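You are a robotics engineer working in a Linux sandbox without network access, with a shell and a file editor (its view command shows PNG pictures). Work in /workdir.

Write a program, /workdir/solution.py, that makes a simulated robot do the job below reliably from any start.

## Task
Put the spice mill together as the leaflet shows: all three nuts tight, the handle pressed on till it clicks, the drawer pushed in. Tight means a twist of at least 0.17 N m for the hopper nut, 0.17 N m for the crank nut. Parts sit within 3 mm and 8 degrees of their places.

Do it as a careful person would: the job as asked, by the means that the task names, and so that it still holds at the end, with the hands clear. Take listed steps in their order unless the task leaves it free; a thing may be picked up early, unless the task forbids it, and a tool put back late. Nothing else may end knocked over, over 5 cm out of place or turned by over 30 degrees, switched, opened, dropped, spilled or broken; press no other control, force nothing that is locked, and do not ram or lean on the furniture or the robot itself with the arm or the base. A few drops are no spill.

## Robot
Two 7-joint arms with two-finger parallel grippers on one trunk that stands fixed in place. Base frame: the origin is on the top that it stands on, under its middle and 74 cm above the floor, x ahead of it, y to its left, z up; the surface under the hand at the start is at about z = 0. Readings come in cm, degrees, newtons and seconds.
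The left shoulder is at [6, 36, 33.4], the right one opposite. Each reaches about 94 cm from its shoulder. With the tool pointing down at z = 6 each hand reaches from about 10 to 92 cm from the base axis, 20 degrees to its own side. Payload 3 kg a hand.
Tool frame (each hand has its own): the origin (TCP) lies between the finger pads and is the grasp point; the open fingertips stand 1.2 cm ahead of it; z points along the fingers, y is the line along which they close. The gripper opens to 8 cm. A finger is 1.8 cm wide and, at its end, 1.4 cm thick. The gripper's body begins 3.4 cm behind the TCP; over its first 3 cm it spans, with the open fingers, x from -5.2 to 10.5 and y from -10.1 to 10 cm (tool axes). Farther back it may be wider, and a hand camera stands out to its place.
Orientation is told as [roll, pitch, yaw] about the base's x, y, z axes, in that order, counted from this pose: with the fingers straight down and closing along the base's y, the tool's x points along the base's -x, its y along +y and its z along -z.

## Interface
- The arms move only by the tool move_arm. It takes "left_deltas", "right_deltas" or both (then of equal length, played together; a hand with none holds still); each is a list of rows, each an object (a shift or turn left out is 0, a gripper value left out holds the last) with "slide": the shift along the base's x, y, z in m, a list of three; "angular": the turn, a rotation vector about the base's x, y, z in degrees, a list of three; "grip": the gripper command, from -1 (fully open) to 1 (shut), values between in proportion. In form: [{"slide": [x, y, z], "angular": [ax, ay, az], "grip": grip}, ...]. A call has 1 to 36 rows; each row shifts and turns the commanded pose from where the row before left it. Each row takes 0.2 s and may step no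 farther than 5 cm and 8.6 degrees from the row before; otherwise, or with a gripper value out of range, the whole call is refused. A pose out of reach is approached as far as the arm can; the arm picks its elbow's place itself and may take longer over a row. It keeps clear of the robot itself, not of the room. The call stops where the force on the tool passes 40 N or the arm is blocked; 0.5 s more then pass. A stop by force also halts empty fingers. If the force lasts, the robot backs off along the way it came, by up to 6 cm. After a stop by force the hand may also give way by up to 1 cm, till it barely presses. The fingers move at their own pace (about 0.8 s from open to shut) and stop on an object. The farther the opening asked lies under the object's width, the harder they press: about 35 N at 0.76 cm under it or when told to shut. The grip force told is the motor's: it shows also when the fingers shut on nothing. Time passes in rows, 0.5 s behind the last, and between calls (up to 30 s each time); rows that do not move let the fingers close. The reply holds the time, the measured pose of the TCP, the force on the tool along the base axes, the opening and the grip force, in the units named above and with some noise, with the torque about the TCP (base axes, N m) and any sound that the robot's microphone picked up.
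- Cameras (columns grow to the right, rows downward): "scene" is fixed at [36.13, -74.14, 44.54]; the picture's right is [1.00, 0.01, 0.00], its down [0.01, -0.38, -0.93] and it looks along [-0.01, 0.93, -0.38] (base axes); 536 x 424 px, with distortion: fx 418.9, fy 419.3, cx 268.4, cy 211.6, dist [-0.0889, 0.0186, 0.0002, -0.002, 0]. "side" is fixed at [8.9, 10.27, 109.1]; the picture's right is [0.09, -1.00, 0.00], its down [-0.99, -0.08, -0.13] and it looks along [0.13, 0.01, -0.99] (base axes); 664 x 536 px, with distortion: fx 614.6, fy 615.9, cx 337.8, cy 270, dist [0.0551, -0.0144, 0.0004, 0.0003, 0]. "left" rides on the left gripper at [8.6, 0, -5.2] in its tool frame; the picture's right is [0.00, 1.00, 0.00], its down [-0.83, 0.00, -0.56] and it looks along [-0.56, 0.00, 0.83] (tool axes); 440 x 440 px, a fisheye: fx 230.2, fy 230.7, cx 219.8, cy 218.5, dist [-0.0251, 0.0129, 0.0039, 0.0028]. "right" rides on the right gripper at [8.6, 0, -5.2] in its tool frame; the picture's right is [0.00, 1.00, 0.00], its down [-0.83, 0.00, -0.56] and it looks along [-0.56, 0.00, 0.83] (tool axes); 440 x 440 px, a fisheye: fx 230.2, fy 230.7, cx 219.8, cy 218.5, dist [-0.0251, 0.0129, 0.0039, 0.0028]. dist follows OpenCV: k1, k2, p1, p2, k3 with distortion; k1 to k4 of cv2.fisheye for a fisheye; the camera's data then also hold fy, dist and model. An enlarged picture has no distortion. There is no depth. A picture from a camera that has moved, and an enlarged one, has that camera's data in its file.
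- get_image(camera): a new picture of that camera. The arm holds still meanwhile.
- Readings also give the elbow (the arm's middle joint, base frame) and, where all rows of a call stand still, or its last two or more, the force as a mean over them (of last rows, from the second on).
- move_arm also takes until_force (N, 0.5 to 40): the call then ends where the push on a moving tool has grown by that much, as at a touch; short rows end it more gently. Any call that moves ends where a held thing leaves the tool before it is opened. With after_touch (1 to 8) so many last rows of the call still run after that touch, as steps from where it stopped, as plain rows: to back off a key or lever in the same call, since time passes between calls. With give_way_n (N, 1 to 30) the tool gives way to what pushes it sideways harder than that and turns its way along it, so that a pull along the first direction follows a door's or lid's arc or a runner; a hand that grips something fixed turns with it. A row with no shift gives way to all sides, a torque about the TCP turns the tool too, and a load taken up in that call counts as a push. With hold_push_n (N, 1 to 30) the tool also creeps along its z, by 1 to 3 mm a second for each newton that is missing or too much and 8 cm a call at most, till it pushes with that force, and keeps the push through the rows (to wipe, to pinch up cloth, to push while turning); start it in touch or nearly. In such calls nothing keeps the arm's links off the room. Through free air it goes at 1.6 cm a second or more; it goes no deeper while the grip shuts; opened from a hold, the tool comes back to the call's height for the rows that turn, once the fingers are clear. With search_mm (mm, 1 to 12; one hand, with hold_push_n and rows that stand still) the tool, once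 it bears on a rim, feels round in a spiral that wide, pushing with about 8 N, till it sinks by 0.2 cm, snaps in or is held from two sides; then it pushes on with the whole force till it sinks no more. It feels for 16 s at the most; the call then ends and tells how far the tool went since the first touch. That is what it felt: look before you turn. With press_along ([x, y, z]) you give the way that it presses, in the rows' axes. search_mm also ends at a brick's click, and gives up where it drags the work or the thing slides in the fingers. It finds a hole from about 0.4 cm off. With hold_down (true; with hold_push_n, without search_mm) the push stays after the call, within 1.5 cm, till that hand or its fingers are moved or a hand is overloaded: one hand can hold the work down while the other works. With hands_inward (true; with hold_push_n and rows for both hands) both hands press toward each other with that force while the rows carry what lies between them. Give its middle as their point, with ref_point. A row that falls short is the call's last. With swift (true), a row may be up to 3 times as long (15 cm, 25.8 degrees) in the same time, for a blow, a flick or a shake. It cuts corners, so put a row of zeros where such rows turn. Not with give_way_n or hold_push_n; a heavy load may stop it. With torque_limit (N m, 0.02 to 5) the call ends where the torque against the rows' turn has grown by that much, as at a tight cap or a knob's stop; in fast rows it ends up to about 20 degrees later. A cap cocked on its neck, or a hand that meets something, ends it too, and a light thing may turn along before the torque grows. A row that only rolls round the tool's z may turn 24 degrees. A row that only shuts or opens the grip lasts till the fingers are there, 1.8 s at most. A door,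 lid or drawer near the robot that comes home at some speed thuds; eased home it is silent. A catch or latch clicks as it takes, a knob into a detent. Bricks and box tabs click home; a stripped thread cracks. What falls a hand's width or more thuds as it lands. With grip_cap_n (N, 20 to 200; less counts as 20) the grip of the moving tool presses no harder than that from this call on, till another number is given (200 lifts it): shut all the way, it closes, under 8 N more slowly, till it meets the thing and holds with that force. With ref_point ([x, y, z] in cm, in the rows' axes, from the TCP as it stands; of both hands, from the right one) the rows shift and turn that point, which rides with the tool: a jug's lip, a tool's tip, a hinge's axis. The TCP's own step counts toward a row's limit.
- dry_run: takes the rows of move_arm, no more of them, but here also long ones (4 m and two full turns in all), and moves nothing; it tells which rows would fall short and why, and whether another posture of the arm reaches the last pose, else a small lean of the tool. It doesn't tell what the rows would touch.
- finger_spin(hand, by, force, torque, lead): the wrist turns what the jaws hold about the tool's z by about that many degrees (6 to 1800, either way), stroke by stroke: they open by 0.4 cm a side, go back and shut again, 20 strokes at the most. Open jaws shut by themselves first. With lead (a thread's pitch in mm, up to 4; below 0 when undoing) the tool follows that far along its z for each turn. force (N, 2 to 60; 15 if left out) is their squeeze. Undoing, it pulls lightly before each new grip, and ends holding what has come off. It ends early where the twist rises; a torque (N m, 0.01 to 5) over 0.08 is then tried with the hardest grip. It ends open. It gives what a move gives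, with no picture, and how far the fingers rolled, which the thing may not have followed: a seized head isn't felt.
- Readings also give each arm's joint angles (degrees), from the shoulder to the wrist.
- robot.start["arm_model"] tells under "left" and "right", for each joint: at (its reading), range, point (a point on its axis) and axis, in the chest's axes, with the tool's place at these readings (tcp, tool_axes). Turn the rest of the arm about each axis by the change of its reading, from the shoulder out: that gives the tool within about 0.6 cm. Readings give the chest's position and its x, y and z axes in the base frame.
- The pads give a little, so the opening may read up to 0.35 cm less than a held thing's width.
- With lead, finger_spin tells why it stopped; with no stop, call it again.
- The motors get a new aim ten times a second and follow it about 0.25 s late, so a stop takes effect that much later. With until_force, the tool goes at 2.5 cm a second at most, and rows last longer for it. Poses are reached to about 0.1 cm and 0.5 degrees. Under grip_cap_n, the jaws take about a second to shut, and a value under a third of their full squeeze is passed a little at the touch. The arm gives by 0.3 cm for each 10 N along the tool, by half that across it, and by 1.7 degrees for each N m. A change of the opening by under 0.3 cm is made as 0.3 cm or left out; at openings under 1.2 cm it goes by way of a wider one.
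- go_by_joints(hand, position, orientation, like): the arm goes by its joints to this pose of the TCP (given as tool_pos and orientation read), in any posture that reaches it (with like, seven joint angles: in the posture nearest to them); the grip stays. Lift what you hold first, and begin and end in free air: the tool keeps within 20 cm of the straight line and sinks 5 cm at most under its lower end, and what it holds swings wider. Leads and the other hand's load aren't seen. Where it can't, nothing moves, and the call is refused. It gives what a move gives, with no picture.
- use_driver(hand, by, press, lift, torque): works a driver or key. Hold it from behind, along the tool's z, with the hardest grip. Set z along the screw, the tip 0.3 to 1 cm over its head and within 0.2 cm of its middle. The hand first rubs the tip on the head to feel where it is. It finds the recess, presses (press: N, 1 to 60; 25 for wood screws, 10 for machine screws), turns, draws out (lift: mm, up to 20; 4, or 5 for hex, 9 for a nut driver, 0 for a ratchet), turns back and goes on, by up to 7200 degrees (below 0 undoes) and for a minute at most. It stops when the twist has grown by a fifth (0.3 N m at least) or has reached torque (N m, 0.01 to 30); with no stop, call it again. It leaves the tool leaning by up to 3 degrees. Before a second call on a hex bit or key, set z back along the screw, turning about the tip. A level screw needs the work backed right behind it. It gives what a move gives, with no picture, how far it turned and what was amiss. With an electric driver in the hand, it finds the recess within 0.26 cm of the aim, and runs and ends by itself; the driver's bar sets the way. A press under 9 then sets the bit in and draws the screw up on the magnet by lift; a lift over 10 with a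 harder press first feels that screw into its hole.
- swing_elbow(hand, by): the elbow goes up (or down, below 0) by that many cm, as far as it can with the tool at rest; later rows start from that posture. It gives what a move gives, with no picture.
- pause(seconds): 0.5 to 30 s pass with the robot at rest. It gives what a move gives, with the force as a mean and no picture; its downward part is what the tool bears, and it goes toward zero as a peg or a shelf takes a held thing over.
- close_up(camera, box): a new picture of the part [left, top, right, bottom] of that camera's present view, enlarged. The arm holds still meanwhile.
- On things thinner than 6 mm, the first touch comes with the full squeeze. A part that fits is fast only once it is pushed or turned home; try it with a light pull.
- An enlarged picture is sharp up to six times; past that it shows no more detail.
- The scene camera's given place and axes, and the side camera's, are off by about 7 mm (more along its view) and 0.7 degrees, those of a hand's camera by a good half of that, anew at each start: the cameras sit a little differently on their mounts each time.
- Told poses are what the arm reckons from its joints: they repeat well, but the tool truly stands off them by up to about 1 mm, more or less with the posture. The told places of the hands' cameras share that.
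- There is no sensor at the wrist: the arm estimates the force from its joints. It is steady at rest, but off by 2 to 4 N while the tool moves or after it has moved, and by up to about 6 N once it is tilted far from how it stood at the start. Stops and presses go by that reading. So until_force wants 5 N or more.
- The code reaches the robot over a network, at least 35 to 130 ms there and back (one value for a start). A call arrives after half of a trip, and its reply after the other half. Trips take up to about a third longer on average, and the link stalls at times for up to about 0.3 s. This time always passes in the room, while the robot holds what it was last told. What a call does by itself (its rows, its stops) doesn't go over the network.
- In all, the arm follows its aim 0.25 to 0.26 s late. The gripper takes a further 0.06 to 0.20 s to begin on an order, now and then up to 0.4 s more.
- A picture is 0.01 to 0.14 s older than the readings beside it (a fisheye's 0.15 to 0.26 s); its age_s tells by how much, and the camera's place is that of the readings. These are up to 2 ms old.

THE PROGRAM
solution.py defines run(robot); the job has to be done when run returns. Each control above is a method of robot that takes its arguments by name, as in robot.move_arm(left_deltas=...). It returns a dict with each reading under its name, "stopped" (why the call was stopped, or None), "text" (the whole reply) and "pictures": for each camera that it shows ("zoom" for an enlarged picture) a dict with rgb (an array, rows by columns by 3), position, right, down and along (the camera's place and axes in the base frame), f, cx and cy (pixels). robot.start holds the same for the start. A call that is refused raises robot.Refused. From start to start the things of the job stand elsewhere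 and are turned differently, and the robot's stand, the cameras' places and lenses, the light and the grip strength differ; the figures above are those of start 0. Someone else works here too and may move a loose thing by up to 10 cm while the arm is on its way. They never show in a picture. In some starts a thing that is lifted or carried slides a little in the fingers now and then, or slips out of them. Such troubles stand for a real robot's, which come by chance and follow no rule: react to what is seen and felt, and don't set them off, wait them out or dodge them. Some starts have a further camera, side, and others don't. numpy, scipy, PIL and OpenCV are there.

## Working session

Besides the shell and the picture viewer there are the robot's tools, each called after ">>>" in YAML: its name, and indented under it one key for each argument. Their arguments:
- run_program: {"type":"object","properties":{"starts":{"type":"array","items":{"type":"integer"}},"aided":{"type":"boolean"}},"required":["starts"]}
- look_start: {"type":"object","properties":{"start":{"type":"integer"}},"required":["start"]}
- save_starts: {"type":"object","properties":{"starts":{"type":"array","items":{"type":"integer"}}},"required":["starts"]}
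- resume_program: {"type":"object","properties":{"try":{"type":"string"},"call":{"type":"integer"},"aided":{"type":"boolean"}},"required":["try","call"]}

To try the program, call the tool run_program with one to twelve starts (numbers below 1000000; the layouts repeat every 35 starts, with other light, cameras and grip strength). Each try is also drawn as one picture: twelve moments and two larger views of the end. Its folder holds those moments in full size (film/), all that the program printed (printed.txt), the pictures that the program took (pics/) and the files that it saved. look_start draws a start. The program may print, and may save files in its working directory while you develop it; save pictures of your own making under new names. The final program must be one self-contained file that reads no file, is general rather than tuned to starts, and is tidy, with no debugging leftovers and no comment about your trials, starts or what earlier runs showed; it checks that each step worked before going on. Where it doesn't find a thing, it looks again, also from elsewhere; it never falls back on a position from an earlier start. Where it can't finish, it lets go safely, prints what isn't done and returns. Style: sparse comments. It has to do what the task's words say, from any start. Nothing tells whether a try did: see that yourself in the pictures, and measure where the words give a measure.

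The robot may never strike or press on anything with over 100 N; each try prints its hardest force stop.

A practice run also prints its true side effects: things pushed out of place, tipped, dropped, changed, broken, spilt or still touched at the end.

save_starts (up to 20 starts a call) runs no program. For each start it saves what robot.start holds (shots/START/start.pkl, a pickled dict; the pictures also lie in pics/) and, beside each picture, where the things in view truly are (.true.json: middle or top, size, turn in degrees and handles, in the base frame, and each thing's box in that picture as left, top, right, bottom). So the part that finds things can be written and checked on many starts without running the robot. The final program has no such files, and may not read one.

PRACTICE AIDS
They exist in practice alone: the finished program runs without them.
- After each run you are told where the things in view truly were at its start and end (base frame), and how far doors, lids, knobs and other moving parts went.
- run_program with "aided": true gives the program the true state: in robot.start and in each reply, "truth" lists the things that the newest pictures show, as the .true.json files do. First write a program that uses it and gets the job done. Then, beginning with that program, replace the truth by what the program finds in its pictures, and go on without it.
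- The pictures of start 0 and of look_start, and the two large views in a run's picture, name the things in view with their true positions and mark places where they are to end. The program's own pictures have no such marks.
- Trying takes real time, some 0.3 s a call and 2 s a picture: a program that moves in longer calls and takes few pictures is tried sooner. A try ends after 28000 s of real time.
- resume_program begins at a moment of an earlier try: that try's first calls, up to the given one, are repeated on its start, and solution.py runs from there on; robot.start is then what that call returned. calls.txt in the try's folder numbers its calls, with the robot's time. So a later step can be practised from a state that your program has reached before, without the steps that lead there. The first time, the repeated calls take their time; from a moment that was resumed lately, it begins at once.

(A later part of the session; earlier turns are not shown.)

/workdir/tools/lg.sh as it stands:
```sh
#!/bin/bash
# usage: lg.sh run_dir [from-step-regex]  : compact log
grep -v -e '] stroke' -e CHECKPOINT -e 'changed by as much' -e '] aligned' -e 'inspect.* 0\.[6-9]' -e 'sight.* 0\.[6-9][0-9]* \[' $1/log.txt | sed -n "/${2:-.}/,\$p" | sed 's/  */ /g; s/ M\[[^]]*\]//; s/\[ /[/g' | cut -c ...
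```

```bash
cd /workdir && tools/lg.sh runs/036_start3
```

```text
[1s #1] layout 3 0.0
[6s #5] found leaflet 0.74 0.74 None 0 RIGHT off 1.1 turned 0 [54. 8.]
[9s #8] found case 0.73 0.59 True [1. 0.72 1. ] RIGHT off 0.7 turned 0 [19. 2.]
[22s #17] calibrated left [0.397 -0.142 1.136 0.017 -0.144 0.053 0.677 -0.196 -0.251] 0.8
[41s #29] calibrated right [-0.025 -0.224 -0.339 -0.113 0.479 -0.023 -0.092 -0.023 0.55 ] 0.84
[50s #35] front -0.18
[56s #40] found drawer 0.73 0.63 True [1. 0.93 1. ] RIGHT off 0.1 turned 0 [32. -21.]
[56s #41] found holder 0.68 0.78 True [0.97 0.89 0.99] RIGHT off 0.2 turned 0 [48. 20.]
[56s #42] found hopper nut 0.64 0.84 True [1. 0.93 1. ] RIGHT off 0.2 turned 0 [43. 10.]
[56s #43] MOVED hopper nut 12.1 [31.7, 13.2, 0.7] 16.0 0 [[36.0, 48.0, 42.0], [34.0, -18.0, 34.0]]
[56s #43] found hopper nut 0.58 0.86 True [1. 0.91 1. ] RIGHT off 0.2 turned 0 [32. 13.]
[56s #44] found collar 0.62 0.85 True [1. 0.88 1. ] RIGHT off 0.2 turned 0 [31. 20.]
[56s #45] found crank nut 0.68 0.76 True [1. 0.7 1. ] RIGHT off 0.1 turned 0 [40. -24.]
[56s #46] found burr ring 0.62 0.62 True [1. 0.9 1. ] RIGHT off 0.1 turned 0 [42. 2.]
[56s #47] found handle 0.54 0.66 True [1. 0.98 1. ] RIGHT off 0.1 turned 0 [36. -1.]
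[56s #48] found crank 0.59 0.74 True [1. 1. 1.] RIGHT off 0.1 turned 0 [4. -8.]
[72s #54] found hopper 0.76 0.79 True [0.98 0.63 1. ] RIGHT off 0.3 turned 0 [25. 44.]
[80s #62] found spindle 0.61 0.61 False [0.02 0.62 0.67] RIGHT off 0.1 turned 1 [48. 19.]
[80s #62] SURVEY ['leaflet 0.9 0']
```

```bash
cd /workdir && ls && wc -l src/*.py tools/*.py && cat tools/all.sh
```

```text
cal0.pkl
cal1.pkl
dims.pkl
pics
runs
shots
solution.py
src
src_old1
start0
tools
truth_all.json
v
    95 src/a_geom.py
   240 src/b_arm.py
   287 src/c_eye.py
   196 src/d_parts.py
   193 src/e_robot.py
   122 src/f_look.py
   287 src/g_move.py
   289 src/h_steps.py
   187 src/i_drawer.py
   226 src/j_find.py
    77 src/k_run.py
    56 tools/base.py
    15 tools/build.py
    30 tools/bundle.py
   113 tools/dbg.py
   101 tools/dims.py
     6 tools/ed.py
    53 tools/fake.py
    31 tools/kin.py
    57 tools/lib.py
    12 tools/m.py
    26 tools/map.py
    10 tools/mont.py
    19 tools/ov_arm.py
    14 tools/t_a.py
    17 tools/t_b.py
    19 tools/t_cal.py
    19 tools/t_case.py
    29 tools/t_col.py
    34 tools/t_find.py
     7 tools/t_find2.py
     9 tools/t_find3.py
    12 tools/t_fing.py
     7 tools/t_g.py
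    21 tools/t_level.py
     7 tools/t_plan.py
    14 tools/t_room.py
     7 tools/x_0.py
    38 tools/x_1.py
    31 tools/x_2.py
    18 tools/x_3.py
     3 tools/x_4.py
    44 tools/x_cal.py
    45 tools/x_explore.py
  3123 total
#!/bin/bash
# usage: all.sh flags starts...
f=$1; shift; a=(); b=(); i=0; for s in "$@"; do if (( i++ % 2 )); then b+=($s); else a+=($s); fi; done
cd /workdir/tools; export OMP_NUM_THREADS=1
python3 fake.py $f "${a[@]}" > /tmp/f0.txt 2>&1 & python3 fake.py $f "${b[@]}" > /tmp/f1.txt 2>&1; wait; sort -n /tmp/f0.txt /tmp/f1.txt | tr -d "'" | cut -c1-330
```

```bash
cd /workdir && cat src/a_geom.py src/b_arm.py
```

```text
"""Assembles the spice mill with two arms. Lengths are in cm, angles in degrees."""
import collections
import contextlib
import copy
import functools
import itertools

import cv2
import numpy as np
from scipy.spatial.transform import Rotation

X, Y, Z = np.eye(3)
DOWN = np.diag([-1.0, 1.0, -1.0, 1.0])
HANDS = ('left', 'right')


class Failed(Exception):
    """A step did not work out."""


# ---------------------------------------------------------------- geometry

def best(scored):
    return scored[0]


def norm(v):
    return np.linalg.norm(v, axis=-1)


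def unit(v):
    return v / (norm(v)[..., None] + 1e-12)


def wrap(angle, period=360):
    return (angle + period / 2) % period - period / 2


def about(axis, angle):
    """Rotation matrices about the coordinate axis 0, 1 or 2."""
    a = np.radians(angle)
    j, k = (axis + 1) % 3, (axis + 2) % 3
    R = np.zeros(np.shape(a) + (3, 3))
    R[..., axis, axis] = 1
    R[..., j, j] = R[..., k, k] = np.cos(a)
    R[..., k, j] = np.sin(a)
    R[..., j, k] = -np.sin(a)
    return R


def frame(p, R):
    T = np.eye(4)
    T[:3, :3], T[:3, 3] = R, p
    return T


def at(x=0.0, y=0.0, z=0.0, yaw=0.0, pitch=0.0, roll=0.0):
    return frame((x, y, z), about(2, yaw) @ about(1, pitch) @ about(0, roll))


def inv(T):
    return frame(-T[:3, 3] @ T[:3, :3], T[:3, :3].T)


def apply(T, points):
    return np.asarray(points, float) @ T[:3, :3].T + T[:3, 3]


def shifted(T, by):
    return frame(T[:3, 3] + by, T[:3, :3])


def turn(vector):
    return Rotation.from_rotvec(vector, degrees=True).as_matrix()


def turn_between(A, B):
    return Rotation.from_matrix(B[:3, :3] @ A[:3, :3].T).as_rotvec(degrees=True)


def angle_between(a, b):
    return np.degrees(np.arctan2(norm(np.cross(a, b)), np.dot(a, b)))


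def heading(v):
    return np.degrees(np.arctan2(v[1], v[0]))


def yaw_of(T):
    return heading(T[:3, 0])


def blend(A, B, s):
    return frame(A[:3, 3] + s * (B[:3, 3] - A[:3, 3]), turn(s * turn_between(A, B)) @ A[:3, :3])


# ---------------------------------------------------------------- arm model

LINKS = np.array([[0, 0, 0], [0, 0, 0], [0, 0, 0], [8.25, 0, 31.6], [-8.25, 0, 38.4], [0, 0, 0], [-8.8, 0, 20.7]])


def bead(a, b, radius, count):
    return [(*p, radius) for p in np.linspace(a, b, count)]


# Spheres (x, y, z, radius) in the frame of each joint; the last frame is the tool's.
LINK_SPHERES = {
    0: bead((0, -6, 0), (0, 6, 0), 6.8, 3),
    2: bead((0, 0, 9), (0, 0, 22), 6.5, 3),
    3: bead((0, -5.5, 0), (0, 5.5, 0), 6.8, 3) + bead((-8.25, 0, 8), (-8.25, 0, 16), 6.5, 2),
    4: bead((0, 0, -16), (0, 0, -8), 7.0, 2) + bead((0, -6, 0), (0, 6, 0), 5.4, 4),
    6: bead((0, 0, -24.5), (0, 0, -14), 5.0, 3) + bead((0, -6, -12.5), (0, 6, -12.5), 3.6, 2)
    + bead((0, -7.3, -8.2), (0, 7.3, -8.2), 3.4, 6) + bead((0, -8.4, -5.3), (0, 8.4, -5.3), 2.3, 11)
    + [(-3.6, 0, -7.6, 2.4), (5.5, 0, -8.2, 1.6), (9.2, 0, -6.2, 2.0)],
}
OWNER = np.concatenate([[link] * len(spheres) for link, spheres in LINK_SPHERES.items()])
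LINK_RADII = np.concatenate([np.array(spheres)[:, 3] for spheres in LINK_SPHERES.values()])


def finger_spheres(width):
    shape = [(-0.4, 0.7, 0.6, 0.7), (0.4, 0.7, 0.6, 0.7), (0, 0.9, -0.6, 1.0), (0, 1.5, -2.2, 1.3)]
    return np.array([(x, side * (width / 2 + y), z, r) for side in (-1, 1) for x, y, z, r in shape])


class Kinematics:
    def __init__(self, model, chest):
        self.shoulder = chest + model['point'][0]
        limit = np.array([125, 100, 115, 176, 142, 155, 166])[:, None]
        self.range = np.clip(np.array(model['range'], float), -limit, limit)
        self.sign = np.where(np.arange(7) % 2, 1.0, np.sign(model['axis'][0][2]))

    def frames(self, q):
        b = np.asarray(q, float) * self.sign
        p, R, out = self.shoulder + np.zeros(b.shape[:-1] + (3,)), np.eye(3), []
        for i in range(7):
            p = p + R @ LINKS[i]
            R = R @ about(2 - i % 2, b[..., i])
            out.append((p, R))
        return out

    def tool(self, q):
        return frame(*self.frames(q)[-1])

    def slack(self, q):
        return np.minimum(q - self.range[:, 0], self.range[:, 1] - q)

    def postures(self, T, step=3.0):
        """All joint angles that put the tool at T, sampled along the last joint."""
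        last = np.arange(*self.range[6], step) * self.sign[6]
        b7 = np.tile(last, 4)
        wrist_side, shoulder_side = np.repeat([[1, 1, -1, -1], [1, -1, 1, -1]], len(last), axis=1)
        R6 = T[:3, :3] @ about(2, -b7)
        wrist = T[:3, 3] - self.shoulder - R6 @ LINKS[6]
        upper, fore = norm(LINKS[3]), norm(LINKS[4])
        with np.errstate(invalid='ignore'):
            b4 = np.degrees(np.arccos((norm(wrist) ** 2 - upper ** 2 - fore ** 2) / (2 * upper * fore)))
            b4 += angle_between(LINKS[3], LINKS[4])
            v4 = about(1, -b4) @ LINKS[3] + LINKS[4]
            v6 = np.einsum('nji,nj->ni', R6, wrist)
            sin5 = -v6[:, 1] / v4[:, 0]
            cos5 = wrist_side * np.sqrt(1 - sin5 ** 2)
        b5 = np.degrees(np.arctan2(sin5, cos5))
        b6 = np.degrees(np.arctan2(v4[:, 0] * cos5, v4[:, 2]) - np.arctan2(v6[:, 0], v6[:, 2]))
        b6 = wrap(b6 - 70) + 70
        R3 = R6 @ about(1, -b6) @ about(2, -b5) @ about(1, -b4) * shoulder_side[:, None, None]
        b1 = np.degrees(np.arctan2(R3[:, 1, 2], R3[:, 0, 2]))
        b2 = shoulder_side * np.degrees(np.arccos(np.clip(R3[:, 2, 2] * shoulder_side, -1, 1)))
        b3 = np.degrees(np.arctan2(R3[:, 2, 1], -R3[:, 2, 0]))
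        q = np.c_[b1, b2, b3, b4, b5, b6, b7] * self.sign
        return q[(self.slack(q) > 2).all(1)]

    def awkwardness(self, q):
        near_limit = np.maximum(0, 1 - self.slack(q) / [20, 20, 20, 10, 20, 15, 20]) ** 2
        stretched = np.maximum(0, 65 - q[..., 3]) / 25
        return (q[..., 0] / 90) ** 4 + (q[..., 2] / 70) ** 2 + (q[..., 4] / 110) ** 2 + 2 * near_limit.sum(-1) + stretched ** 2

    def spheres(self, q, extra):
        """Centres and radii that cover the arm, with extra spheres riding on the tool."""
        frames = self.frames(np.atleast_2d(q))
        centres = []
        for link, spheres in (*LINK_SPHERES.items(), (6, extra)):
            p, R = frames[link]
            centres.append(p[:, None] + np.asarray(spheres)[:, :3] @ R.transpose(0, 2, 1))
        return np.concatenate(centres, 1), np.r_[LINK_RADII, extra[:, 3]]


def block(T, half, rounding=0.0):
    """A box about T with rounded upright edges; a cylinder where the rounding is its half width."""
    return T, np.array(half, float), rounding


def block_distance(blk, points):
    T, half, rounding = blk
    d = np.abs((points - T[:3, 3]) @ T[:3, :3]) - half
    dx, dy = d[..., 0] + rounding, d[..., 1] + rounding
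    flat = np.hypot(np.maximum(dx, 0), np.maximum(dy, 0)) + np.minimum(np.maximum(dx, dy), 0) - rounding
    return np.hypot(np.maximum(flat, 0), np.maximum(d[..., 2], 0)) + np.minimum(np.maximum(flat, d[..., 2]), 0)


def gap(blocks, points):
    return min(block_distance(blk, points).min() for blk in blocks)


def stand_blocks(shoulders):
    blocks = [block(at(z=5), (5.8, 5.8, 5), 5.8), block(at(-2.5, 0, 11.3), (11, 3.2, 2.2)),
              block(at(-12.8, 0, 48, pitch=-19.5), (2.5, 2.5, 40), 2.5)]
    for x, y, _ in shoulders:
        blocks += [block(at(x, y, 14), (6.5, 6.5, 14), 6.5), block(at(x - 3.5, y, 7.5), (13.5, 10, 7.5), 10)]
    return blocks


class Room:
    """What one arm has to keep clear of, and the search for postures and paths in it."""

    def __init__(self, arm, extra, blocks, stand, other):
        self.arm, self.extra, self.blocks, self.stand, self.other = arm, extra, blocks, stand, other

    def clearance(self, q):
        c, r = self.arm.spheres(q, self.extra)
        owner = np.r_[OWNER, [7] * len(self.extra)]
        clear = np.where(owner < 7, c[..., 2] - r, 9.0)
        for blk in self.blocks:
            clear = np.minimum(clear, block_distance(blk, c) - r)
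        clear -= np.where(owner < 6, 1.5, 0.0)
        far, near = owner >= 3, owner <= 2
        for blk in self.stand:
            clear[:, far] = np.minimum(clear[:, far], block_distance(blk, c[:, far]) - r[far] - 0.3)
        wrist = (owner >= 4) & (np.arange(len(r)) > np.argmax(owner == 4) + 1)
        own = norm(c[:, wrist, None] - c[:, None, near]) - r[wrist, None] - r[near]
        oc, orad = self.other
        square = (c ** 2).sum(-1)[..., None] + (oc ** 2).sum(-1) - 2 * c @ oc.T
        other = np.sqrt(np.maximum(square, 0)) - r[:, None] - orad - 1.0
        return np.minimum(clear.min(1), np.minimum(own.min((1, 2)), other.min((1, 2))))

    def follow(self, poses, start=None, roomy=1.5):
        """Best continuous postures through these tool poses as (cost, postures), or None."""
        steps = [poses[0]]
        for A, B in zip(poses, poses[1:]):
            count = int(max(norm(B[:3, 3] - A[:3, 3]) / 3, norm(turn_between(A, B)) / 15)) + 1
            steps += [blend(A, B, (i + 1) / count) for i in range(count)]
        chain = self.arm.postures(steps[0], 6.0) if start is None else np.array([start])
        chain = chain[np.argsort(self.arm.awkwardness(chain))[:40], None]
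        for T in steps[1:]:
            options = self.arm.postures(T)
            if not len(options) or not len(chain):
                return None
            jump = norm(chain[:, -1, None] - options)
            chain = np.concatenate([chain, options[jump.argmin(1), None]], 1)[jump.min(1) < 32]
        if not len(chain):
            return None
        cost = self.arm.awkwardness(chain).max(1)
        order = np.argsort(cost)
        for pick in (order[:3], order[3::2]):
            if len(pick):
                clear = self.clearance(chain[pick].reshape(-1, 7)).reshape(len(pick), -1).min(1)
                total = np.where(clear > 0, cost[pick] + 2 * np.maximum(0, 1 - clear / roomy) ** 2, np.inf)
                if np.isfinite(total.min()):
                    return total.min(), chain[pick[total.argmin()]]
        return None

    def path(self, start, goal):
        """Joint waypoints from start to goal."""
        for margin in (2.0, 1.0, 0.4):
            points = self.path_with(start, goal, margin)
            if points:
                return points
        raise Failed('no free path')

    def path_with(self, start, goal, margin):
        ends = np.minimum(self.clearance(np.array([start, goal])) - 0.15, margin)

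        def free(a, b):
            q = np.linspace(a, b, int(np.abs(b - a) @ [1, 1, 0.8, 0.8, 0.4, 0.4, 0.2] / 2) + 2)
            need = np.minimum(ends[0] + margin / 50 * norm(q - start), ends[1] + margin / 50 * norm(q - goal))
            need = np.minimum(need, margin)
            return all((self.clearance(q[s]) >= need[s]).all() for s in (slice(None, None, 7), slice(None)))

        if free(start, goal):
            return [goal]
        raised = [self.raised(q) for q in (start, goal)]
        for a, b in sorted(itertools.product(*raised), key=lambda ab: norm(ab[0] - start) + norm(ab[1] - goal)):
            if free(start, a) and free(b, goal) and free(a, b):
                return self.shortened([start, a, b, goal], free)
        return self.shortened(self.grow(start, goal, raised, free), free)

    def raised(self, q):
        T, out = self.arm.tool(q), [q]
        outward = unit((T[:3, 3] - self.arm.shoulder) * (1, 1, 0))
        for by in (6 * Z, 14 * Z, 24 * Z, 8 * Z + 10 * outward):
            options = self.arm.postures(shifted(T, by))
            if len(options):
                out.append(options[norm(options - q).argmin()])
        return out

    def grow(self, start, goal, raised, free):
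        """Two random trees that grow toward each other."""
        rng = np.random.default_rng(0)
        trees = [[(root, None)] + [(q, 0) for q in more[1:] if free(root, q)]
                 for root, more in zip((start, goal), raised)]

        def extend(tree, aim, steps):
            index = norm(np.array([q for q, _ in tree]) - aim).argmin()
            for _ in range(steps):
                q = tree[index][0]
                new = q + (aim - q) * min(1, 30 / (norm(aim - q) + 1e-9))
                if not free(q, new):
                    break
                tree.append((new, index))
                index = len(tree) - 1
                if norm(new - aim) < 1e-6:
                    break
            return index

        def branch(tree, index):
            return [] if index is None else [tree[index][0]] + branch(tree, tree[index][1])

        for i in range(500):
            aim = start + rng.uniform() * (goal - start) + rng.normal(0, 20 + i / 10, 7)
            aim = np.clip(aim, self.arm.range[:, 0] + 6, np.minimum(self.arm.range[:, 1] - 6, 168))
            aim[5] = min(aim[5], 130)
            a, b = i % 2, 1 - i % 2
            tips = {a: extend(trees[a], aim, 2)}
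            tips[b] = extend(trees[b], trees[a][tips[a]][0], 20)
            if norm(trees[0][tips[0]][0] - trees[1][tips[1]][0]) < 1e-6:
                return branch(trees[0], tips[0])[::-1] + branch(trees[1], tips[1])[1:]
        return []

    @staticmethod
    def shortened(points, free):
        out, i = [], 0
        while i < len(points) - 1:
            i = next(j for j in range(len(points) - 1, i, -1) if j == i + 1 or free(points[i], points[j]))
            out.append(points[i])
        return out
```

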